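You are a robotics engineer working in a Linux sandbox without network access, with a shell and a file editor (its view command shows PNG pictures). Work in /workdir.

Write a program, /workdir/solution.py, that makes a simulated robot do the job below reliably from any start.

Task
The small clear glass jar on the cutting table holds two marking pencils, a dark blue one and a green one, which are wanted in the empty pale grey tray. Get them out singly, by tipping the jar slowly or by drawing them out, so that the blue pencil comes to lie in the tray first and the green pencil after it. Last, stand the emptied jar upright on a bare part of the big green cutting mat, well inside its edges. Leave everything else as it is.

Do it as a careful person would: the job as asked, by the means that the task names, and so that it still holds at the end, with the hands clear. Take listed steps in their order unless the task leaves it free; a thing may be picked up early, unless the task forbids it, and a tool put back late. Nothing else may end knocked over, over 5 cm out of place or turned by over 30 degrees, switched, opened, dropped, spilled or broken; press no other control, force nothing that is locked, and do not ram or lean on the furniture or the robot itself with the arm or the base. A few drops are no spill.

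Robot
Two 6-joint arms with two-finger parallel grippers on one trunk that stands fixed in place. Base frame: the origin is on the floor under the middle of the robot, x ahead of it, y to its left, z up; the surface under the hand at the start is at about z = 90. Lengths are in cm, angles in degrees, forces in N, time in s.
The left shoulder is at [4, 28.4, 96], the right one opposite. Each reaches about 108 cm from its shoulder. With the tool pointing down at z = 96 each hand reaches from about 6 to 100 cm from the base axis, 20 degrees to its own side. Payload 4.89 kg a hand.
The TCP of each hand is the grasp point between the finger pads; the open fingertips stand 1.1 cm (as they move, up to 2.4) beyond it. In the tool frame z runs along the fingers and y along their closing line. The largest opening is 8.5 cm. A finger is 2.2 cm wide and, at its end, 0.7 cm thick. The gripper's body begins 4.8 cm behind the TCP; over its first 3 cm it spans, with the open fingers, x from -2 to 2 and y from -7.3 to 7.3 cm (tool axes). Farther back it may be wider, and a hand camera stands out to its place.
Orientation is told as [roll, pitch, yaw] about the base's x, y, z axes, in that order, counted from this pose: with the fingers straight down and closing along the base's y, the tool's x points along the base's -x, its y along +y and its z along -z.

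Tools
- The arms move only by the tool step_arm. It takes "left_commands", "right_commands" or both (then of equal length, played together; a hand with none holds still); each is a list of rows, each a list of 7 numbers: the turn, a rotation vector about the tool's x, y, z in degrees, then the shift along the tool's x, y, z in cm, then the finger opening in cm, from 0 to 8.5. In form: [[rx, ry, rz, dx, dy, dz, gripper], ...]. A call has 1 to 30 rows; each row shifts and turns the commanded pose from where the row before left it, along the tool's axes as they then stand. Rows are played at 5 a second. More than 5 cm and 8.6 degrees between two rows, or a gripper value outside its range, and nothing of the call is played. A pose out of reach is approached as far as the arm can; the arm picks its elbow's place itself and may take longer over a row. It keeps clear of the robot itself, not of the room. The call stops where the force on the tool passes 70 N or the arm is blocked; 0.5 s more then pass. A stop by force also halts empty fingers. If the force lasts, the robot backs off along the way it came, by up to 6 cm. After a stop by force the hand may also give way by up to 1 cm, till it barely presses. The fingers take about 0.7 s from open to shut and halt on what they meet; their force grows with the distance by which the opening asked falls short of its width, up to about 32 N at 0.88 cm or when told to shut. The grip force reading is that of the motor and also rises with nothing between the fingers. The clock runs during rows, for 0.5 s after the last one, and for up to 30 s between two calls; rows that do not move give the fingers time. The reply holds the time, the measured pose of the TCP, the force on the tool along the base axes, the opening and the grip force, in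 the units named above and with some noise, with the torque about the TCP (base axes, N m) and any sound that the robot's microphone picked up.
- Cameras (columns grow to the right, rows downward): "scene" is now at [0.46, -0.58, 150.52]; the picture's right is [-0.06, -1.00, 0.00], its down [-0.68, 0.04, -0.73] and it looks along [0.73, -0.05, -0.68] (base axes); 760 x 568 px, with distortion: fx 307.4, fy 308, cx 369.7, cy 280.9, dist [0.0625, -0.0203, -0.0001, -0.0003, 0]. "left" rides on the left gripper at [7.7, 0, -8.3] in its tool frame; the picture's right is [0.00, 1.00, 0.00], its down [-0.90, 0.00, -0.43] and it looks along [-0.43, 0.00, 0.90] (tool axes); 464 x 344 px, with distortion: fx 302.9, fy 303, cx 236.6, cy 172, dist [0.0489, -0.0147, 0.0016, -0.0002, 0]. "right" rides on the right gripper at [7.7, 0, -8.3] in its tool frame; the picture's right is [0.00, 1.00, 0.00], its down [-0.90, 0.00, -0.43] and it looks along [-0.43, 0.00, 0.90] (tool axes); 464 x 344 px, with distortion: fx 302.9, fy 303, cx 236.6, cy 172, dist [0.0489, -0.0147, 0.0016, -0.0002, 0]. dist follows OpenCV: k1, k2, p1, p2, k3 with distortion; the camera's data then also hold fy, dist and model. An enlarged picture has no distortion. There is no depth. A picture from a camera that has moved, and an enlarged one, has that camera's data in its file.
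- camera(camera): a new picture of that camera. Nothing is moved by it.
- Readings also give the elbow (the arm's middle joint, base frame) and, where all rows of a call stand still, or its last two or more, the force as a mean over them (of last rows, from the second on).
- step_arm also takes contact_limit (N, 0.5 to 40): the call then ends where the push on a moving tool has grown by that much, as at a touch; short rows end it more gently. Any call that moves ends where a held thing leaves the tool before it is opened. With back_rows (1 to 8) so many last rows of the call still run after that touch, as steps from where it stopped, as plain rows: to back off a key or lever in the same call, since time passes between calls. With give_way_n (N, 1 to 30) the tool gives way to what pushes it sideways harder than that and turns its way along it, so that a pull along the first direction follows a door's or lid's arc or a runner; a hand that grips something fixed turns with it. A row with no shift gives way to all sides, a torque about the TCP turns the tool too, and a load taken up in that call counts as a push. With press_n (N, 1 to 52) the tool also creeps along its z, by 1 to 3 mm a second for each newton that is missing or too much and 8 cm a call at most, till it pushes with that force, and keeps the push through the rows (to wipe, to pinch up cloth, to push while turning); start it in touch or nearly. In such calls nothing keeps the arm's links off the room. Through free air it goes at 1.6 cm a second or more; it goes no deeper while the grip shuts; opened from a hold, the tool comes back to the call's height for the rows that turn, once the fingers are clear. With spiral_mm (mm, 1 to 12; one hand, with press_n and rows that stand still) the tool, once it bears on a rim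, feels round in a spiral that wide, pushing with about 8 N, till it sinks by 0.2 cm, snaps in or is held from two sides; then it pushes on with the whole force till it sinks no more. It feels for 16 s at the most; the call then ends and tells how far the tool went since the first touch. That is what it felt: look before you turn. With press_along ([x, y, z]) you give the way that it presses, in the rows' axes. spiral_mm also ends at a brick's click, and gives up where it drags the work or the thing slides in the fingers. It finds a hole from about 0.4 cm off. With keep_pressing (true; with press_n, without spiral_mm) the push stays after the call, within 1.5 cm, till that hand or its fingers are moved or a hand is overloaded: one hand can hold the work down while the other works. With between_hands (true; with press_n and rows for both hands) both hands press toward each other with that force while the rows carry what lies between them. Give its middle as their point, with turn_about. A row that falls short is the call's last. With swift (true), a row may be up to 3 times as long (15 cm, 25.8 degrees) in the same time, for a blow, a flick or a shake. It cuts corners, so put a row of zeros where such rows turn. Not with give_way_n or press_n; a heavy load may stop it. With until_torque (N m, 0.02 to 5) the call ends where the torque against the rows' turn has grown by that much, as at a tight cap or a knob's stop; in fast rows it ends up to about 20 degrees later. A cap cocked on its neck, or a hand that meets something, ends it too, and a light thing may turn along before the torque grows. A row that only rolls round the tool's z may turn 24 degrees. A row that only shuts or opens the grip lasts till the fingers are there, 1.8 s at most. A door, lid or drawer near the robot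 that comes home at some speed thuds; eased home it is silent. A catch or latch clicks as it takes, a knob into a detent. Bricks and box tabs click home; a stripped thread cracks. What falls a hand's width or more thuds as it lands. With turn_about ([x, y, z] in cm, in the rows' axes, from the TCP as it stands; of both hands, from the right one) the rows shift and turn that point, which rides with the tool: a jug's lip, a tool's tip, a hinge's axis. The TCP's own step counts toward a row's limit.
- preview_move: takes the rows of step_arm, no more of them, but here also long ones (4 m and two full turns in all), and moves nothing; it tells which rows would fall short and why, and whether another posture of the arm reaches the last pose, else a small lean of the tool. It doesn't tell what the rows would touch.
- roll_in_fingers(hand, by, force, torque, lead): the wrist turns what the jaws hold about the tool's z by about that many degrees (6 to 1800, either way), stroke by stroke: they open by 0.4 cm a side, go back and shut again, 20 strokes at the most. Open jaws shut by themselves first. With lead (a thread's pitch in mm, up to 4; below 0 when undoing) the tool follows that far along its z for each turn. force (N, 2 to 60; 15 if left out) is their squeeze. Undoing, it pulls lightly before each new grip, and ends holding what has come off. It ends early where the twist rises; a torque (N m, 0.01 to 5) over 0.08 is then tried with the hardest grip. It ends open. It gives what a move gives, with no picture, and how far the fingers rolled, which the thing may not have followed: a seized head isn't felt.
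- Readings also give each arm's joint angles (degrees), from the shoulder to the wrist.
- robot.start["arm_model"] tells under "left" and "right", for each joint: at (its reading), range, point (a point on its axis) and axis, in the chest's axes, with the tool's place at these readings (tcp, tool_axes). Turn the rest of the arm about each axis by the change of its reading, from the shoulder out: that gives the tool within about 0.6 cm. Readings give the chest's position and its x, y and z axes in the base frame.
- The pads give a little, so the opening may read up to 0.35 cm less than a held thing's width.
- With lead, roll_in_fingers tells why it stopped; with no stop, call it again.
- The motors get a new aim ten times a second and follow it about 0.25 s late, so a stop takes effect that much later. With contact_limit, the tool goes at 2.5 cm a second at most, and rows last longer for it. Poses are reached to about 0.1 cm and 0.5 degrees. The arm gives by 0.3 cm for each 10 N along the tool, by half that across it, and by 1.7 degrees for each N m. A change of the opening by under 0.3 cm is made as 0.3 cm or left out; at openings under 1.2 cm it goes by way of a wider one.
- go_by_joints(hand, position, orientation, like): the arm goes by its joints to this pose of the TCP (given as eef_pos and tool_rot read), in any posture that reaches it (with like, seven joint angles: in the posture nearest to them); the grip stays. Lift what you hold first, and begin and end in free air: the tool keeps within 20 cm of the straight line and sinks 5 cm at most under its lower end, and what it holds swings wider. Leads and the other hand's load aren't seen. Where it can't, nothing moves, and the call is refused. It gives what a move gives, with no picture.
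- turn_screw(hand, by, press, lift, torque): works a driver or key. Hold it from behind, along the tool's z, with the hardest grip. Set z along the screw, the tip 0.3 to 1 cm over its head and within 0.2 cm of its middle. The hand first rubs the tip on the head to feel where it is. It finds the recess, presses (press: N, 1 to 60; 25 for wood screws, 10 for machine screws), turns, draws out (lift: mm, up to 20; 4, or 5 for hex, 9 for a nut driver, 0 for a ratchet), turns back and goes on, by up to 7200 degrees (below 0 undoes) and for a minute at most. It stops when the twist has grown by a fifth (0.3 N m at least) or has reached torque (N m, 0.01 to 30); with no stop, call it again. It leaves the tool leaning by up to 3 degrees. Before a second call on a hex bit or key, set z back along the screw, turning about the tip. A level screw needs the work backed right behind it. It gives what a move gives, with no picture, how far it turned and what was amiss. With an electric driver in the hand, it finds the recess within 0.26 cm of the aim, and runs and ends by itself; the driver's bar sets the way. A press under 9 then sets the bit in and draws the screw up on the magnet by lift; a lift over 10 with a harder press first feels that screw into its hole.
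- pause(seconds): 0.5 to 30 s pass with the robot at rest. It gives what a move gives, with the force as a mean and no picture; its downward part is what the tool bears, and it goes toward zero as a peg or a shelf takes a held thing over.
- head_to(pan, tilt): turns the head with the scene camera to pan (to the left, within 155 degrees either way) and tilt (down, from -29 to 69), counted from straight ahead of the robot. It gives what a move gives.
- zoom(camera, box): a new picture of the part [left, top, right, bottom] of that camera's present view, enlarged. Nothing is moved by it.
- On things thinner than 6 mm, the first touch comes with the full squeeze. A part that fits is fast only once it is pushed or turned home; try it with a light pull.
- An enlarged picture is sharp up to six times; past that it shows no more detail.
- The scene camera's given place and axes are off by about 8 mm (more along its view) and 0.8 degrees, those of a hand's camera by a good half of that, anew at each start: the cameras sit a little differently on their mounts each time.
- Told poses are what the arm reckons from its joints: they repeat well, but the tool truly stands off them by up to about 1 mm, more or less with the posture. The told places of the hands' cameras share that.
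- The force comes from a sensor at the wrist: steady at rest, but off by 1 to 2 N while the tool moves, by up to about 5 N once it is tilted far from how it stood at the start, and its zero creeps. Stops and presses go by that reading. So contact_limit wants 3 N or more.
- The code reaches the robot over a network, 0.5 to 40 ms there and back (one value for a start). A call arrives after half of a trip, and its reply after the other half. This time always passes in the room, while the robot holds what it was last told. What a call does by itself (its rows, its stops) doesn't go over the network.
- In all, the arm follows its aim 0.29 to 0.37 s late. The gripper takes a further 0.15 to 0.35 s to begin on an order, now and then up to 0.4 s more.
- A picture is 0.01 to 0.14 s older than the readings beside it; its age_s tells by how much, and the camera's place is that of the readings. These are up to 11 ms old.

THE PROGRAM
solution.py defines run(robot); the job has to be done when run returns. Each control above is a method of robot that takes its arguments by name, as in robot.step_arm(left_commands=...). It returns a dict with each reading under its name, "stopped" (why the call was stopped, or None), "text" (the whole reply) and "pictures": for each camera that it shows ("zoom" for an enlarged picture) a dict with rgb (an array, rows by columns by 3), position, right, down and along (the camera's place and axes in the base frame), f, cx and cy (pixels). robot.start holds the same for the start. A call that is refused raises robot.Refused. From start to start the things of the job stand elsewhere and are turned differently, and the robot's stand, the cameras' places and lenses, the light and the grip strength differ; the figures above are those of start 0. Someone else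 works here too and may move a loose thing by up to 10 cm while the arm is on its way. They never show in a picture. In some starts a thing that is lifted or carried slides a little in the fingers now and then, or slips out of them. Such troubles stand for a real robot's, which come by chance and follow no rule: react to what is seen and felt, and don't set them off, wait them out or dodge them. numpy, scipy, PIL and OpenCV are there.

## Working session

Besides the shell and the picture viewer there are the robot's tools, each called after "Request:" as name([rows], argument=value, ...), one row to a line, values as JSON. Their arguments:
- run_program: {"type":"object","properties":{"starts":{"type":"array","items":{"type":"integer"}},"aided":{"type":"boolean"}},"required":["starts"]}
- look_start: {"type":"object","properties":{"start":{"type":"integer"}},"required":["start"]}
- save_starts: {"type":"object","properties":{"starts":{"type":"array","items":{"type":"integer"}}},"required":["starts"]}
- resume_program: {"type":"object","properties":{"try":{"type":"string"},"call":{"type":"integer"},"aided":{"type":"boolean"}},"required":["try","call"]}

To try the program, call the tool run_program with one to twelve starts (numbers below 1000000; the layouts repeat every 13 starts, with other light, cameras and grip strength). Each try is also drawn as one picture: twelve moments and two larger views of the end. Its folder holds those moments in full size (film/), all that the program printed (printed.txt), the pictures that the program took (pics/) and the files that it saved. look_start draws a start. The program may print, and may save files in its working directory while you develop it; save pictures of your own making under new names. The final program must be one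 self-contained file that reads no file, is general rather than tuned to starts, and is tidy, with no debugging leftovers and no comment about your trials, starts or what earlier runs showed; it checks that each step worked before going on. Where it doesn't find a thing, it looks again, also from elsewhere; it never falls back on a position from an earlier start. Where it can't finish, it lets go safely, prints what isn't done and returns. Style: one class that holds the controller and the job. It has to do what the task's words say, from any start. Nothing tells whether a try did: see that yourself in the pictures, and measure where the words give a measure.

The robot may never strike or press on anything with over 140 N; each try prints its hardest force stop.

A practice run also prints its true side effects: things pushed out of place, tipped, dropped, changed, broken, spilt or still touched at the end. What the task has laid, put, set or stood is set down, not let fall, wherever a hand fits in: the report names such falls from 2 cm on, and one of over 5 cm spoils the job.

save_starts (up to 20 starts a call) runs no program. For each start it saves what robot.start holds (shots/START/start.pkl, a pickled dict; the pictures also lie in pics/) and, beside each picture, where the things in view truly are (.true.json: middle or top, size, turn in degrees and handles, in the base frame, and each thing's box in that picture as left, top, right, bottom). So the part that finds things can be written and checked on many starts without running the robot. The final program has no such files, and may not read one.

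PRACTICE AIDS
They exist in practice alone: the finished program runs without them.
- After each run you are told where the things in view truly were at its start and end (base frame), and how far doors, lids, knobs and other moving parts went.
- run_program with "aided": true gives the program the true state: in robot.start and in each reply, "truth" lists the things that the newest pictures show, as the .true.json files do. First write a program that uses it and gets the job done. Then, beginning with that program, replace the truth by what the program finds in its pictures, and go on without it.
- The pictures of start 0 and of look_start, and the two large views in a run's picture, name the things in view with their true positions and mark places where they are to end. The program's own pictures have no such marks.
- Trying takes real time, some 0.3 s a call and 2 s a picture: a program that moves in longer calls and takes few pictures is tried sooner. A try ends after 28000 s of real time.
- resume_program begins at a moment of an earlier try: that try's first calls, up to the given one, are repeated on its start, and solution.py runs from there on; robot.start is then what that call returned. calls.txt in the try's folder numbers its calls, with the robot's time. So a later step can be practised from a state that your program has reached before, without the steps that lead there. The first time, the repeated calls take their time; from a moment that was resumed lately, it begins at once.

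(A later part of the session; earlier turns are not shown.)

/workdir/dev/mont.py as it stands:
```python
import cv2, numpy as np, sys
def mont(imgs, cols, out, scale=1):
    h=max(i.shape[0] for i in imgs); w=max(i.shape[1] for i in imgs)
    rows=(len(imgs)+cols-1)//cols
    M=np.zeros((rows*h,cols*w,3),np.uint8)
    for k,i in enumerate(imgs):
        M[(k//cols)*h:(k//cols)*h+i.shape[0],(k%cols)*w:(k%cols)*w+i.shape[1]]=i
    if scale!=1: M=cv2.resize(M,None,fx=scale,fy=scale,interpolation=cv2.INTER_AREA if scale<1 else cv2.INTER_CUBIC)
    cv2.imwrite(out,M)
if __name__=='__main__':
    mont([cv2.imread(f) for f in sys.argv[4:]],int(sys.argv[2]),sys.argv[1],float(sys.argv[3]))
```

```bash
cd /workdir; cat src/6_job.py; cat dev/hook.py dev/mk.sh dev/ed.py dev/t.py
```

```text
    # ---------------------------------------------------------------- finding things

    def find_tray(self):
        for place in PATCHES:
            self.tray = self.fit_tray([self.look_from_head(place, 42)], place, 32)
            if self.tray:
                return
        raise RuntimeError("the tray isn't to be seen")

    def find_jar(self, hand):
        """Looks for the jar where it was last, then wherever the head sees its like. Returns the close views."""
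        def places():
            if self.jar:
                yield self.jar.base
            for patch in PATCHES:
                self.park(hand)
                jar = self.fit_jar([self.look_from_head(patch, 28)], patch, 26)
                if jar:
                    yield jar.base

        for place in places():
            views = self.look_around(hand, place)
            jar = len(views) > 1 and self.fit_jar(views, place, 12)
            if jar:
                self.jar = jar
                return views
        raise RuntimeError("the jar isn't to be seen")

    def note_pencils(self, views, place):
        """Notes the pencils that these views show near a place, and the jar or tray that they are in."""
        found = {colour: self.fit_pencil(views, colour, place, 16) for colour in ("blue", "green")}
        for colour, pencil in found.items():
            if pencil:
                self.pencils[colour] = pencil
                if pencil.steep:
                    self.jar = self.fit_jar(views, pencil.middle, 4) or self.jar
                elif apart(pencil.middle, self.tray.centre) < 25:
                    self.tray = self.fit_tray(views, self.tray.centre, 12) or self.tray
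        return found

    def find_pencil(self, hand, colour, last):
        """Looks for a pencil at its last place, in the jar and the tray, and then round about."""
        around = [last + distance * level(yaw) for distance in (20, 40) for yaw in range(0, 360, 1200 // distance)]
        looked = []
        for place in [last, self.jar.base, self.tray.centre, *around]:
            if all(apart(place, other) > 6 for other in looked):
                looked.append(place)
                views = self.look_around(hand, place)
                pencil = len(views) > 1 and self.note_pencils(views, place)[colour]
                if pencil:
                    return pencil
        raise RuntimeError(f"the {colour} pencil isn't to be seen")

    def find_mat(self):
        """A view of the whole mat from the head."""
        for place in PATCHES:
            mat = self.mat_cells(self.look_from_head(place, 50))
            if mat.sum() * CELL ** 2 > 1000:
                return self.look_from_head(GRID[mat].mean(axis=0), 32)
        raise RuntimeError("the mat isn't to be seen")

    # ---------------------------------------------------------------- what is in the way, as balls

    @staticmethod
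    def as_balls(points, radius):
        points = points.reshape(-1, 3)
        return np.c_[points, np.full(len(points), radius)]

    def pencil_balls(self, pencil):
        return self.as_balls(pencil.middle + np.arange(-6.4, 7.5, 0.4)[:, None] * pencil.axis, PENCIL_RADIUS)

    def jar_balls(self):
        ring = level(np.arange(0, 360, 10))
        walls = [(JAR_RADIUS - 0.3) * ring + height * UP for height in (2, 4.5, JAR_SHOULDER, JAR_HEIGHT - 0.3)]
        return self.as_balls(self.jar.base + np.array(walls), 0.3)

    def tray_balls(self):
        corners = np.array([(1, 1), (-1, 1), (-1, -1), (1, -1), (1, 1)]) * (TRAY_HALF - TRAY_WALL)
        rim = np.linspace(corners[:-1], corners[1:], 40) @ level(self.tray.yaw + np.array([0, 90]))
        tops = [at_height(self.tray.centre, TABLE + height) for height in (2, 4, TRAY_HEIGHT - 0.2)]
        return self.as_balls(np.array([rim + top for top in tops]), 0.2)

    def other_pencil_balls(self, colour):
        return [self.pencil_balls(pencil) for pencil in self.pencils.values() if pencil.colour != colour]

    # ---------------------------------------------------------------- the pencils

    def lies_in_tray(self, pencil):
        ends = pencil.middle + np.outer([-0.5, 0.5], PENCIL_SHAFT * pencil.axis) - self.tray.centre
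        within = np.abs(ends @ level(self.tray.yaw + np.array([0, 90])).T) < TRAY_HALF
        return within.all() and ends[:, 2].max() < 3.2

    def pencil_plans(self, hand, pencil):
        """Ways to take a pencil, the clearest first: one in the jar from the side by its top, a lying one from above."""
        if pencil.steep:
            tools = [swing(UP, pencil.axis) @ facing(yaw, 57) for yaw in range(0, 360, 6)]
            depth, spots, draw = 1.4, (5.05, 5.5), 12 * pencil.axis
        else:
            yaw, slope = heading(pencil.axis), np.degrees(np.arcsin(pencil.axis[2]))
            tools = [facing(yaw, slope), facing(yaw + 180, -slope)]
            depth, spots, draw = 1.7, (0, -2, 2, -4, 4), 8 * UP
        balls = np.concatenate([self.jar_balls(), self.tray_balls(), *self.other_pencil_balls(pencil.colour)])

        def cost(grip):
            return (0.05 * np.linalg.norm(grip[0] - pencil.middle) + 0.001 * self.effort(hand, grip)
                    - min(self.clearance(grip, AJAR, balls), 0.9))

        for place, tool in sorted(((pencil.middle + spot * pencil.axis - depth * tool[:, 2], tool)
                                   for spot in spots for tool in tools if tool[2, 2] < -0.35), key=cost):
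            before = place - 7 * tool[:, 2]
            beside = before + 5 * tool[:, 1] + 4 * UP
            above, raised = at_height(beside, max(beside[2], SAFE_HEIGHT)), at_height(place + draw, CARRY_HEIGHT)
            yield [(point, tool) for point in (above, beside, before, place, place + draw, raised)]

    def take_pencil(self, hand, pencil):
        """Checks on the way in that the pencil is where it was seen, grips it and draws it clear."""
        plan = self.travel(hand, self.pencil_plans(hand, pencil))
        if not plan:
            return False
        self.jaws(hand, AJAR)
        aside, ahead = [self.pencil_offset(hand, pencil) if self.move(hand, pose, step=2.5) else np.nan
                        for pose in plan[1:3]]
        if not (abs(ahead) < 0.8 and abs(aside - ahead) < 0.4):
            return False
        tool = plan[0][1]
        pencil.middle = pencil.middle + ahead * tool[:, 1]
        before, grip, *out = [(place + ahead * tool[:, 1], tool) for place, _ in plan[2:]]
        if not self.move(hand, before, step=1.5) or self.lower(hand, grip) > 0.9:
            return False
        if self.state["stopped"]:
            self.move(hand, (self.pose(hand)[0] - 0.25 * tool[:, 2], tool), step=0.3)
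        return (abs(self.pencil_offset(hand, pencil)) < 0.7 and self.grip(hand, 2 * PENCIL_RADIUS)
                and self.move(hand, *out, step=2) and self.holds(hand))

    def laying_poses(self, hand, pencil):
        """Poses that hold the gripped pencil level over the tray's floor, off the walls and the other pencil."""
        gripped = self.taken_at[hand]
        middle, axis = (pencil.middle - gripped[0]) @ gripped[1], pencil.axis @ gripped[1]
        fingertip = lattice(*self.hand_boxes(AJAR)[0].T).reshape(-1, 3)
        walls, others = self.tray_balls(), self.other_pencil_balls(pencil.colour)
        rated = []
        for yaw in (self.tray.yaw, self.tray.yaw + 180):
            tool = facing(yaw, -28 if pencil.steep else 0)
            height = self.tray.centre[2] + 0.35 - (fingertip @ tool[2]).min()
            for along, across in lattice(np.arange(-7.0, 3.0), [-1.0, 1.0]).reshape(-1, 2):
                centre = self.tray.centre + along * level(yaw) + across * level(yaw + 90)
                pose = at_height(centre - tool @ middle, height), tool
                shaft = centre + np.linspace(-7, 7, 29)[:, None] * (tool @ axis)
                gaps = [0.7, self.clearance(pose, AJAR, walls) + 0.4]
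                for other in others:
                    gaps += [self.clearance(pose, AJAR, other),
                             np.linalg.norm(shaft[:, None] - other[:, :3], axis=-1).min() - 2 * PENCIL_RADIUS]
                rated.append((0.02 * abs(along + 5.5) + 0.001 * self.effort(hand, pose) - min(gaps), pose))
        return [pose for _, pose in sorted(rated, key=lambda pair: pair[0])]

    def lay_pencil(self, hand, pencil):
        """Sees the tray from high up and again from near by, and if it has stayed put, lays the pencil in it."""
        near = False
        for _ in range(2 * ATTEMPTS):
            height = TABLE + 17 if near else CARRY_HEIGHT
            plan = self.travel(hand, ([(at_height(self.tray.centre + 2 * tool[:, 0], height), tool),
                                       (at_height(place, TABLE + 12), tool), (place, tool)]
                                      for place, tool in self.laying_poses(hand, pencil)), step=3)
            if not plan or not self.holds(hand):
                return
            before, tray = self.tray, self.fit_tray([self.look(hand)], self.tray.centre, 12)
            if tray:
                self.tray = tray
            elif not near:
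                self.park(hand)
                self.find_tray()
            if near and tray and apart(tray.centre, before.centre) < 0.8 and abs(wrapped(tray.yaw - before.yaw, 180)) < 3:
                if self.move(hand, plan[1], step=2) and self.lower(hand, plan[2]) < 2:
                    return self.release(hand)
            if not self.holds(hand):
                return
            near = bool(tray) and not near

    def move_pencil(self, hand, colour):
        last = self.jar.base
        for _ in range(ATTEMPTS):
            pencil = self.find_pencil(hand, colour, last)
            if self.lies_in_tray(pencil):
                return
            if self.take_pencil(hand, pencil):
                self.lay_pencil(hand, pencil)
            last = pencil.middle if self.holds(hand) else self.pose(hand)[0]
            self.let_go(hand)
        raise RuntimeError(f"the {colour} pencil didn't get into the tray")

    # ---------------------------------------------------------------- the jar

    def plan_carry(self, spot, heights):
        """The lowest way for the jar to a spot, with one bend at most: the bend's place and the lift it needs."""
        tops = cv2.dilate(heights, disc((JAR_RADIUS + 1.6) / CELL))
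        aside = np.cross(UP, unit(spot - self.jar.base))

        def lift(bend):
            return tops[cell_of(np.r_[np.linspace(self.jar.base, bend, 40), np.linspace(bend, spot, 40)])].max() + 0.5

        bend = min(((self.jar.base + spot) / 2 + offset * aside for offset in (0, -2, 2, -4, 4, -7, 7)), key=lift)
        return bend, max(lift(bend), 4.0)

    def take_jar(self, hand, spot):
        """Comes down on the jar from above, seeing twice that it stands right under the hand, and grips it."""
        grips = [(self.jar.base + JAR_GRIP * UP, facing(yaw)) for yaw in range(-180, 180, 15)]
        walls = self.tray_balls()
        grips.sort(key=lambda grip: abs(heading(-grip[1][:, 0])) / 200 - min(self.clearance(grip, OPEN, walls), 2))
        plan = self.travel(hand, ([(at_height(place, SAFE_HEIGHT), tool), (place, tool),
                                   (spot + 18 * UP, tool), (spot + JAR_GRIP * UP, tool)] for place, tool in grips))
        if not plan:
            return False
        tool = plan[0][1]
        for height, tolerance in ((JAR_HEIGHT + 5, 1.0), (JAR_HEIGHT + 2.5, 0.5)):
            if not self.move(hand, (self.jar.base + height * UP, tool), step=2.5):
                return False
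            before, jar = self.jar, self.fit_jar([self.look(hand)], self.jar.base, 11)
            if not jar or apart(jar.base, before.base) > tolerance:
                return False
            self.jar = jar
        return self.lower(hand, (jar.base + JAR_GRIP * UP, tool)) < 0.6 and self.grip(hand, 2 * JAR_RADIUS - 0.2)

    def stand_jar(self, hand, spot, heights):
        """Carries the held jar low over the table and lowers it till the mat bears it."""
        place, tool = self.taken_at[hand]
        bend, lift = self.plan_carry(spot, heights)
        way = [(at_height(p, place[2] + lift + 0.3), tool) for p in (place, bend, spot)]
        if self.move(hand, *way, step=2.5) and self.holds(hand):
            if self.lower(hand, (at_height(spot, place[2] - 0.5), tool)) < 3:
                self.jar.base = at_height(spot, TABLE)
                self.release(hand)
        if not self.holds(hand):
            self.jar.base = at_height(self.pose(hand)[0], TABLE)

    def move_jar(self, hand):
        for _ in range(ATTEMPTS):
            views = self.find_jar(hand)
            self.park(hand)
            overview = self.find_mat()
            views += self.look_around(hand, (self.jar.base + GRID[self.mat_cells(overview)].mean(axis=0)) / 2, 44, 28)
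            self.align(overview, views)
            room = self.room_on_mat(overview) * (apart(GRID, 0) < 93)
            if room[cell_of(self.jar.base)] > JAR_RADIUS + 1.5:
                return
            if room.max() < JAR_RADIUS + 1.5:
                raise RuntimeError("no bare part of the mat is in reach")
            spot, heights = GRID.reshape(-1, 3)[room.argmax()], self.heights(views)
            if self.take_jar(hand, spot):
                self.stand_jar(hand, spot, heights)
            self.let_go(hand)
        raise RuntimeError("the jar didn't get onto the mat")

    # ---------------------------------------------------------------- the job

    def run(self):
        left_to_do = ["blue pencil into the tray", "green pencil into the tray", "jar onto the mat"]
        try:
            for hand in SIDES:
                self.park(hand)
            self.find_tray()
            hand, other = ("left", "right") if self.tray.centre[1] > 0 else ("right", "left")
            self.find_jar(hand)
            for colour in ("blue", "green"):
                self.move_pencil(hand, colour)
                left_to_do.pop(0)
            self.park(hand)
            self.move_jar(other)
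            left_to_do.pop(0)
            self.park(other)
        except (RuntimeError, self.robot.Refused) as reason:
            print(f"Stopped: {reason}. Not done: {', '.join(left_to_do) or 'parking the hands'}.")
            for hand in SIDES:
                self.let_go(hand)


def run(robot):
    PencilJob(robot).run()


# ---- development hook (not part of the final program)
import pickle as _pk, functools as _ft, time as _tm, traceback as _tb
_f=open('dbg.txt','w'); _log=[]; _depth=[0]
def _fm(a):
    if isinstance(a,Record):
        return 'view' if hasattr(a,'rgb') else '{'+' '.join(f'{k}={_fm(v)}' for k,v in vars(a).items())+'}'
    if isinstance(a,np.ndarray):
        if a.shape==(3,3): return 'R(%.0f,%.0f)'%(heading(-a[:,0]),np.degrees(np.arcsin(np.clip(-a[2,0],-1,1))))
        return '['+' '.join('%.2f'%x for x in a.ravel())+']' if a.size<8 else 'arr'
    if isinstance(a,(list,tuple)): return '('+', '.join(_fm(x) for x in a[:4])+')'
    if isinstance(a,dict): return '{'+', '.join(f'{k}:{_fm(v)}' for k,v in a.items())+'}'
    if isinstance(a,(float,np.floating)): return '%.2f'%a
    return str(a)
def _p(*a): print('  '*_depth[0]+' '.join(map(str,a)),file=_f,flush=True)
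def _wrap(name,enter):
    g=getattr(PencilJob,name)
    def w(s,*a,**k):
        if enter: _p('>',name,_fm(a))
        _depth[0]+=enter
        try: r=g(s,*a,**k)
        finally: _depth[0]-=enter
        extra=''
        if name in('move','jaws'): extra='t=%.1f w=%.2f at %s %s'%(s.state['time'],s.width(a[0]),_fm(s.pose(a[0])[0]),s.state['stopped'] or '')
        _p('<' if enter else '',name,'' if enter else _fm(a),'=',_fm(r),extra)
        return r
    setattr(PencilJob,name,w)
for _n in 'move jaws fit_mount fit_tray fit_jar fit_pencil pencil_offset plan_carry lies_in_tray'.split(): _wrap(_n,0)
for _n in 'look_around take_pencil lay_pencil take_jar stand_jar find_jar find_pencil find_mat lower let_go'.split(): _wrap(_n,1)
class _Robot:
    def __init__(s,r): s.r=r; s.start=r.start; s.Refused=r.Refused; s.truth=None; s.last=None; s.state=r.start
    def __getattr__(s,n):
        def call(**k):
            r=getattr(s.r,n)(**k)
            if n=='preview_move' and 'fall short' in r['text']: _p('PREVIEW',r['text'][:200].replace('\n',' '))
            if 'left_eef_pos' in r: s.state={k:v for k,v in r.items() if k not in('pictures','truth')}
            for l in r['text'].split('\n'):
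                if 'sound' in l.lower() or 'heard' in l.lower(): _p('SOUND',l)
            if n in('camera','zoom'):
                _log.append(dict(name=str(len(_log)),cam=k['camera'],pic=r['pictures']['zoom' if n=='zoom' else k['camera']],truth=r.get('truth'),state=s.state)); _p('pic',len(_log)-1,k['camera'])
            for t in r.get('truth') or []:
                if t['name'] in('marking pencil','pencil jar','tea tray','craft mat'):
                    d=(t['name'],t.get('centre',t.get('top')),t['yaw'],t.get('tilt'))
                    if d not in (s.last or []): _p('      TRUTH',*d); s.last=(s.last or [])[-12:]+[d]
            return r
        return call
def run(robot):
    job=PencilJob(_Robot(robot))
    try: job.run()
    except Exception: _p(_tb.format_exc()); print(_tb.format_exc()[-400:])
    finally: _pk.dump(dict(log=_log,mount=job.mount_error),open('log.pkl','wb'))
    print('t',job.state['time'],'pics',len(_log))
#!/bin/bash
cd /workdir; cat src/*.py > solution.py; [ "$1" = final ] || cat dev/hook.py >> solution.py; python3 -m py_compile solution.py && wc -l solution.py
import re
def sub(path,old,new):
    s=open(path).read(); assert s.count(old)==1,(path,old,s.count(old)); open(path,'w').write(s.replace(old,new))
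def method(path,name,new):
    s=open(path).read()
    m=re.search(r'(    @staticmethod\n)?    def %s\(.*?(?=\n    (@staticmethod|def |# ---)|\n\ndef run|\Z)'%name,s,re.S); assert m,name
    open(path,'w').write(s[:m.start()]+new.lstrip('\n')+s[m.end():])
H,A,S,B=('/workdir/src/'+n+'.py' for n in ('1_head','2_arm','4_see','6_job'))
import sys,pickle,glob,time,os
import numpy as np,cv2
sys.path.insert(0,'/workdir/dev')
from mont import mont
exec(''.join(open(f).read() for f in sorted(glob.glob('/workdir/src/*.py'))))
RUNS=['runs/004_start0']+[f'runs/005_start{i}' for i in range(1,13)]
def load(run):
    log=pickle.load(open('/workdir/'+run+'/log.pkl','rb')); E={e['name']:e for e in log}
    st=pickle.load(open('/workdir/shots/%s/start.pkl'%run.split('start')[1],'rb'))
    J=PencilJob(Record(start=st))
    def view(n):
        e=E[n]; J.state=e['state']; v=J.as_view(e['cam'],e['pic']); v.truth=e['truth']; return v
    for h,c in(('left','L'),('right','R')):
        J.mount_error[h],m=J.fit_mount(h,[view(f'cal{c}{k}') for k in range(4)])
    return J,view
def thing(v,name): return [t for t in v.truth if t['name']==name]
def fm(a,n=2): return '['+' '.join(f'{x:+.{n}f}' for x in np.ravel(a))+']'
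def load2(run):
    d=pickle.load(open('/workdir/runs/'+run+'/log.pkl','rb'))
    st=pickle.load(open('/workdir/shots/%d/start.pkl'%(int(run.split('start')[1])%13),'rb'))
    J=PencilJob(Record(start=st)); J.mount_error=d['mount']
    def view(n):
        e=d['log'][n]; J.state=e['state']; v=J.as_view(e['cam'],e['pic']); v.truth=e['truth']; return v
    return J,view
def ortho(J,v): return np.dstack([np.nan_to_num(J.read(v,v.rgb[...,c].astype(float),GRID)) for c in (2,1,0)]).astype(np.uint8)
def up(a): return np.ascontiguousarray(a[::-1,::-1][50:220,80:260])
def jet(a,top): return cv2.applyColorMap(np.clip(a*255/top,0,255).astype(np.uint8),cv2.COLORMAP_JET)
import re
def load3(run):
    """mounts refitted from all open-hand pictures; also the groups of pictures of each look_around"""
    J,view=load2(run); d=pickle.load(open('/workdir/runs/'+run+'/log.pkl','rb'))['log']
    fn='/workdir/runs/'+run+'/mount2.pkl'
    if os.path.exists(fn): J.mount_error=pickle.load(open(fn,'rb'))
    else:
        old=J.mount_error; J.mount_error={}; new={}
        for h in SIDES:
            ids=[i for i,e in enumerate(d) if e['cam']==h and e['state'][h+'_gripper_width']>8 and e['state'][h+'_eef_pos'][2]>110]
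            if ids:
                new[h],m=J.fit_mount(h,[view(i) for i in ids]); print(run,h,fm(old[h]),fm(new[h]),'%.2f'%m)
        J.mount_error=new; pickle.dump(new,open(fn,'wb'))
    groups=[];cur=None
    for l in open('/workdir/runs/'+run+'/dbg.txt'):
        m=re.search(r'> look_around \((\w+), \[([^\]]*)\](.*)\)',l)
        if m: cur=Record(hand=m[1],place=np.array(m[2].split(),float),ids=[],far=bool(m[3]))
        elif '< look_around' in l: groups.append(cur); cur=None
        elif cur and l.split()[0]=='pic': cur.ids.append(int(l.split()[1]))
    return J,view,groups
```

```bash
cd /workdir; ls runs; cat dev/t11.py; cat runs/008_start100/dbg.txt | cut -c1-220 | head -150; nproc
```

```text
002_start0
003_start0
004_start0
005_start1
005_start10
005_start11
005_start12
005_start2
005_start3
005_start4
005_start5
005_start6
005_start7
005_start8
005_start9
006_start5
007_start3
008_start100
008_start101
008_start102
008_start103
008_start104
008_start105
008_start106
008_start107
008_start108
008_start109
008_start110
008_start111
from t import *
def paxis(p):
    return UP if p['tilt']<20 else level(p['yaw']+90)
res={}
for s in range(100,112):
    J,view,groups=load3('008_start%d'%s); line=str(s)
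    for g in groups:
        if g.far or len(g.ids)<2: continue
        vs=[view(i) for i in g.ids]
        ps=[t for v in vs for t in thing(v,'marking pencil')]
        for col in('blue','green'):
            r=J.fit_pencil(vs,col,g.place,16)
            if r is None: continue
            d=min([np.linalg.norm(np.cross(np.array(p['centre'])-r.middle,r.axis))+max(0,np.linalg.norm(np.array(p['centre'])-r.middle)-2) for p in ps]+[99])
            res.setdefault((col,r.steep,d<1),[]).append((round(r.match,2),round(d,2),s,g.ids[0],fm(r.middle,0)))
for k,v in sorted(res.items()):
    v.sort(reverse=not k[2]); print(k,len(v),v[:5], 'err',fm(np.percentile([x[1] for x in v],[50,90,100])) if k[2] else '')
      TRUTH marking pencil [46.7, -0.9, 97.5] -72.0 0
      TRUTH tea tray [49.7, 22.8, 93.0] -144.0 0
      TRUTH marking pencil [44.5, 1.7, 97.5] 78.0 0
      TRUTH pencil jar [45.6, 0.4, 94.5] -172.0 0
      TRUTH craft mat [89.9, -8.1, 90.3] -150.0 None
 move (left, ([36.00 55.00 125.00], R(-0,-0))) = True t=3.3 w=8.53 at [35.98 54.98 125.02] 
 move (right, ([36.00 -55.00 125.00], R(-0,-0))) = True t=7.5 w=8.53 at [36.00 -54.99 125.03] 
pic 0 scene
 fit_tray ((view), [50.00 0.00 90.00], 32) = {centre=[48.70 22.47 90.35] yaw=36.00 fill=0.97 match=0.59} 
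> find_jar (left)
  pic 1 scene
   fit_jar ((view), [50.00 0.00 90.00], 26) = {base=[48.19 -1.19 90.00] axis=[0.00 0.00 1.00] match=0.25} 
  > look_around (left, [48.19 -1.19 90.00])
     jaws (left, 8.50) = None t=10.0 w=8.53 at [35.98 54.97 125.02] 
     move (left, ([51.65 8.33 114.05], R(-110,10))) = True t=16.7 w=8.53 at [51.79 8.39 114.09] 
    pic 2 left
          TRUTH craft mat [89.9, -8.1, 90.1] -150.0 0
     move (left, ([57.70 2.28 114.05], R(-160,10))) = True t=20.0 w=8.53 at [57.69 2.30 114.02] 
    pic 3 left
     move (left, ([43.13 7.58 114.05], R(-60,10))) = True t=25.7 w=8.53 at [43.14 7.50 113.97] 
    pic 4 left
     fit_mount (left, (view, view, view)) = ([-0.17 0.18 0.04], 0.64) 
  < look_around  = (view, view, view) 
   fit_jar ((view, view, view), [48.19 -1.19 90.00], 12) = {base=[45.56 0.56 90.00] axis=[0.00 0.00 1.00] match=0.34} 
< find_jar  = (view, view, view) 
> find_pencil (left, blue, [45.56 0.56 90.00])
  > look_around (left, [45.56 0.56 90.00])
     jaws (left, 8.50) = None t=25.7 w=8.53 at [43.14 7.50 113.97] 
     move (left, ([40.50 9.33 114.05], R(-60,10))) = True t=27.9 w=8.53 at [40.44 9.35 114.06] 
    pic 5 left
     move (left, ([49.03 10.08 114.05], R(-110,10))) = True t=31.2 w=8.53 at [49.02 10.09 114.04] 
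    pic 6 left
     move (left, ([55.08 4.03 114.05], R(-160,10))) = True t=34.6 w=8.53 at [55.06 4.03 114.04] 
    pic 7 left
  < look_around  = (view, view, view) 
   fit_pencil ((view, view, view), blue, [45.56 0.56 90.00], 16) = {colour=blue middle=[46.48 -0.83 96.66] axis=[0.01 0.01 1.00] steep=True match=0.80} 
   fit_pencil ((view, view, view), green, [45.56 0.56 90.00], 16) = {colour=green middle=[44.40 1.78 96.65] axis=[0.00 -0.01 1.00] steep=True match=0.95} 
   fit_jar ((view, view, view), [46.48 -0.83 96.66], 4) = {base=[45.48 0.55 90.00] axis=[0.00 0.00 1.00] match=0.29} 
   fit_jar ((view, view, view), [44.40 1.78 96.65], 4) = {base=[45.46 0.53 90.00] axis=[0.00 0.00 1.00] match=0.31} 
< find_pencil  = {colour=blue middle=[46.48 -0.83 96.66] axis=[0.01 0.01 1.00] steep=True match=0.80} 
 lies_in_tray ({colour=blue middle=[46.48 -0.83 96.66] axis=[0.01 0.01 1.00] steep=True match=0.80}) = False 
> take_pencil (left, {colour=blue middle=[46.48 -0.83 96.66] axis=[0.01 0.01 1.00] steep=True match=0.80})
   move (left, ([55.14 0.25 112.00], R(-138,58))) = True t=39.4 w=8.53 at [55.10 0.28 112.07] 
   jaws (left, 2.50) = None t=41.5 w=2.48 at [55.09 0.28 112.07] 
   move (left, ([55.14 0.25 110.20], R(-138,58))) = True t=42.8 w=2.48 at [55.17 0.20 110.19] 
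  pic 8 left
   pencil_offset (left, {colour=blue middle=[46.48 -0.83 96.66] axis=[0.01 0.01 1.00] steep=True match=0.80}) = 0.12 
   move (left, ([51.79 3.97 106.20], R(-138,58))) = True t=44.8 w=2.48 at [51.76 3.97 106.17] 
  pic 9 left
   pencil_offset (left, {colour=blue middle=[46.48 -0.83 96.66] axis=[0.01 0.01 1.00] steep=True match=0.80}) = 0.12 
   move (left, ([51.87 3.88 106.20], R(-138,58))) = True t=45.9 w=2.48 at [51.87 3.87 106.19] 
  > lower (left, ([47.48 -0.08 102.46], R(-138,58)))
     move (left, ([48.73 1.05 103.52], R(-138,58))) = True t=49.0 w=2.48 at [48.77 1.04 103.57] 
     move (left, ([47.48 -0.08 102.46], R(-138,58))) = True t=52.1 w=2.48 at [47.47 -0.11 102.49] 
  < lower  = 0.05 
  pic 10 left
   pencil_offset (left, {colour=blue middle=[46.56 -0.92 96.66] axis=[0.01 0.01 1.00] steep=True match=0.80}) = 0.04 
        TRUTH marking pencil [46.6, -0.9, 97.5] -72.0 0
   jaws (left, 0.00) = None t=53.8 w=1.08 at [47.47 -0.10 102.50] 
        TRUTH marking pencil [46.7, -0.8, 112.9] -72.0 0
   move (left, ([47.57 0.03 114.45], R(-138,58)), ([47.57 0.03 118.00], R(-138,58))) = True t=57.3 w=1.08 at [47.56 0.00 117.94] 
< take_pencil  = True 
> lay_pencil (left, {colour=blue middle=[46.56 -0.92 96.66] axis=[0.01 0.01 1.00] steep=True match=0.80})
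        TRUTH marking pencil [54.1, 26.4, 116.6] -56.0 86
   move (left, ([50.13 23.51 118.00], R(-144,-28))) = True t=62.1 w=1.08 at [50.15 23.50 118.13] 
  pic 11 left
   fit_tray ((view), [48.70 22.47 90.35], 12) = {centre=[49.64 23.09 90.35] yaw=35.62 fill=0.92 match=0.40} 
        TRUTH marking pencil [55.1, 27.0, 105.5] -56.0 86
   move (left, ([51.08 24.12 107.00], R(-144,-28))) = True t=64.4 w=1.08 at [51.07 24.07 107.02] 
  pic 12 left
   fit_tray ((view), [49.64 23.09 90.35], 12) = {centre=[49.62 22.99 90.35] yaw=35.62 fill=0.94 match=0.40} 
        TRUTH marking pencil [53.6, 24.7, 100.5] -57.0 86
   move (left, ([49.62 21.85 102.00], R(-144,-28))) = True t=66.4 w=1.08 at [49.58 21.83 102.03] 
  > lower (left, ([49.62 21.85 93.30], R(-144,-28)))
          TRUTH marking pencil [53.6, 24.7, 93.7] -56.0 86
     move (left, ([49.61 21.84 95.30], R(-144,-28))) = True t=70.4 w=1.08 at [49.62 21.84 95.27] 
          TRUTH marking pencil [53.6, 24.8, 91.8] -56.0 86
     move (left, ([49.62 21.85 93.30], R(-144,-28))) = True t=73.5 w=1.08 at [49.57 21.90 93.34] 
  < lower  = 0.08 
        TRUTH marking pencil [53.5, 24.7, 90.9] -54.0 90
   jaws (left, 2.20) = None t=75.0 w=2.17 at [49.59 21.89 93.35] 
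   move (left, ([49.59 21.89 112.00], R(-144,-28))) = True t=78.3 w=2.17 at [49.54 21.87 111.97] 
< lay_pencil  = None 
> let_go (left)
< let_go  = None 
> find_pencil (left, blue, [49.54 21.87 111.97])
  > look_around (left, [49.54 21.87 111.97])
     jaws (left, 8.50) = None t=80.0 w=8.53 at [49.54 21.87 111.96] 
     move (left, ([53.00 31.38 114.05], R(-110,10))) = True t=83.9 w=8.53 at [53.04 31.36 114.03] 
    pic 13 left
     move (left, ([59.05 25.33 114.05], R(-160,10))) = True t=87.2 w=8.53 at [59.08 25.34 114.08] 
    pic 14 left
     move (left, ([44.48 30.64 114.05], R(-60,10))) = True t=93.0 w=8.53 at [44.48 30.62 114.02] 
    pic 15 left
  < look_around  = (view, view, view) 
   fit_pencil ((view, view, view), blue, [49.54 21.87 111.97], 16) = {colour=blue middle=[53.81 25.19 90.95] axis=[0.81 0.59 0.02] steep=False match=0.89} 
   fit_pencil ((view, view, view), green, [49.54 21.87 111.97], 16) = {colour=green middle=[45.79 6.75 95.89] axis=[0.17 0.55 0.82] steep=True match=0.44} 
   fit_tray ((view, view, view), [49.62 22.99 90.35], 12) = {centre=[49.64 23.09 90.35] yaw=35.62 fill=0.97 match=0.55} 
   fit_jar ((view, view, view), [45.79 6.75 95.89], 4) = None 
< find_pencil  = {colour=blue middle=[53.81 25.19 90.95] axis=[0.81 0.59 0.02] steep=False match=0.89} 
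 lies_in_tray ({colour=blue middle=[53.81 25.19 90.95] axis=[0.81 0.59 0.02] steep=False match=0.89}) = True 
> find_pencil (left, green, [45.46 0.53 90.00])
  > look_around (left, [45.46 0.53 90.00])
     jaws (left, 8.50) = None t=93.0 w=8.53 at [44.48 30.62 114.02] 
     move (left, ([48.92 10.04 114.05], R(-110,10))) = True t=97.3 w=8.53 at [48.93 10.02 114.11] 
    pic 16 left
     move (left, ([54.97 3.99 114.05], R(-160,10))) = True t=100.6 w=8.53 at [54.93 4.05 114.07] 
    pic 17 left
     move (left, ([40.40 9.30 114.05], R(-60,10))) = True t=106.4 w=8.53 at [40.42 9.26 114.10] 
    pic 18 left
  < look_around  = (view, view, view) 
   fit_pencil ((view, view, view), blue, [45.46 0.53 90.00], 16) = {colour=blue middle=[49.63 -16.39 103.00] axis=[-0.36 0.92 0.18] steep=False match=0.55} 
   fit_pencil ((view, view, view), green, [45.46 0.53 90.00], 16) = {colour=green middle=[44.43 1.85 96.66] axis=[0.01 0.01 1.00] steep=True match=0.96} 
   fit_jar ((view, view, view), [44.43 1.85 96.66], 4) = {base=[45.43 0.60 90.00] axis=[0.00 0.00 1.00] match=0.34} 
< find_pencil  = {colour=green middle=[44.43 1.85 96.66] axis=[0.01 0.01 1.00] steep=True match=0.96} 
 lies_in_tray ({colour=green middle=[44.43 1.85 96.66] axis=[0.01 0.01 1.00] steep=True match=0.96}) = False 
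> take_pencil (left, {colour=green middle=[44.43 1.85 96.66] axis=[0.01 0.01 1.00] steep=True match=0.96})
   move (left, ([49.50 8.96 112.00], R(-89,57))) = True t=111.2 w=8.53 at [49.48 8.99 112.01] 
   jaws (left, 2.50) = None t=113.1 w=2.57 at [49.47 8.99 112.02] 
   move (left, ([49.50 8.96 110.20], R(-89,57))) = True t=114.4 w=2.57 at [49.47 8.91 110.14] 
  pic 19 left
   pencil_offset (left, {colour=green middle=[44.43 1.85 96.66] axis=[0.01 0.01 1.00] steep=True match=0.96}) = 0.10 
   move (left, ([44.50 8.96 106.23], R(-89,57))) = True t=116.3 w=2.57 at [44.57 8.95 106.26] 
  pic 20 left
   pencil_offset (left, {colour=green middle=[44.43 1.85 96.66] axis=[0.01 0.01 1.00] steep=True match=0.96}) = 0.04 
   move (left, ([44.54 8.96 106.23], R(-89,57))) = True t=117.4 w=2.57 at [44.49 8.97 106.27] 
  > lower (left, ([44.51 3.07 102.46], R(-89,57)))
     move (left, ([44.50 4.75 103.54], R(-89,57))) = True t=120.7 w=2.57 at [44.50 4.75 103.47] 
     move (left, ([44.51 3.07 102.46], R(-89,57))) = True t=123.9 w=2.57 at [44.47 3.07 102.53] 
  < lower  = 0.08 
  pic 21 left
   pencil_offset (left, {colour=green middle=[44.47 1.85 96.66] axis=[0.01 0.01 1.00] steep=True match=0.96}) = 0.04 
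   jaws (left, 0.00) = None t=125.4 w=1.12 at [44.47 3.05 102.53] 
        TRUTH marking pencil [44.6, 1.9, 112.9] 78.0 0
   move (left, ([44.60 3.15 114.46], R(-89,57)), ([44.60 3.15 118.00], R(-89,57))) = True t=128.9 w=1.12 at [44.57 3.18 117.94] 
< take_pencil  = True 
> lay_pencil (left, {colour=green middle=[44.47 1.85 96.66] axis=[0.01 0.01 1.00] steep=True match=0.96})
        TRUTH tea tray [49.7, 22.8, 93.0] -144.0 0
        TRUTH marking pencil [55.1, 26.9, 116.2] -33.0 85
        TRUTH pencil jar [45.6, 0.4, 94.5] -172.0 0
        TRUTH craft mat [89.9, -8.1, 90.3] -150.0 None
   move (left, ([51.08 24.12 118.00], R(-144,-28))) = True t=135.2 w=1.12 at [51.16 24.08 117.93] 
  pic 22 left
   fit_tray ((view), [49.64 23.09 90.35], 12) = {centre=[49.59 23.14 90.35] yaw=35.25 fill=0.92 match=0.37} 
        TRUTH marking pencil [55.0, 26.9, 105.3] -34.0 85
   move (left, ([51.04 24.16 107.00], R(-145,-28))) = True t=137.5 w=1.12 at [51.03 24.08 107.05] 
  pic 23 left
   fit_tray ((view), [49.59 23.14 90.35], 12) = {centre=[49.62 22.98 90.35] yaw=35.62 fill=0.97 match=0.40} 
        TRUTH marking pencil [53.5, 24.8, 100.3] -34.0 85
   move (left, ([49.54 21.91 102.00], R(-145,-28))) = True t=139.5 w=1.12 at [49.49 21.96 102.00] 
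2
```

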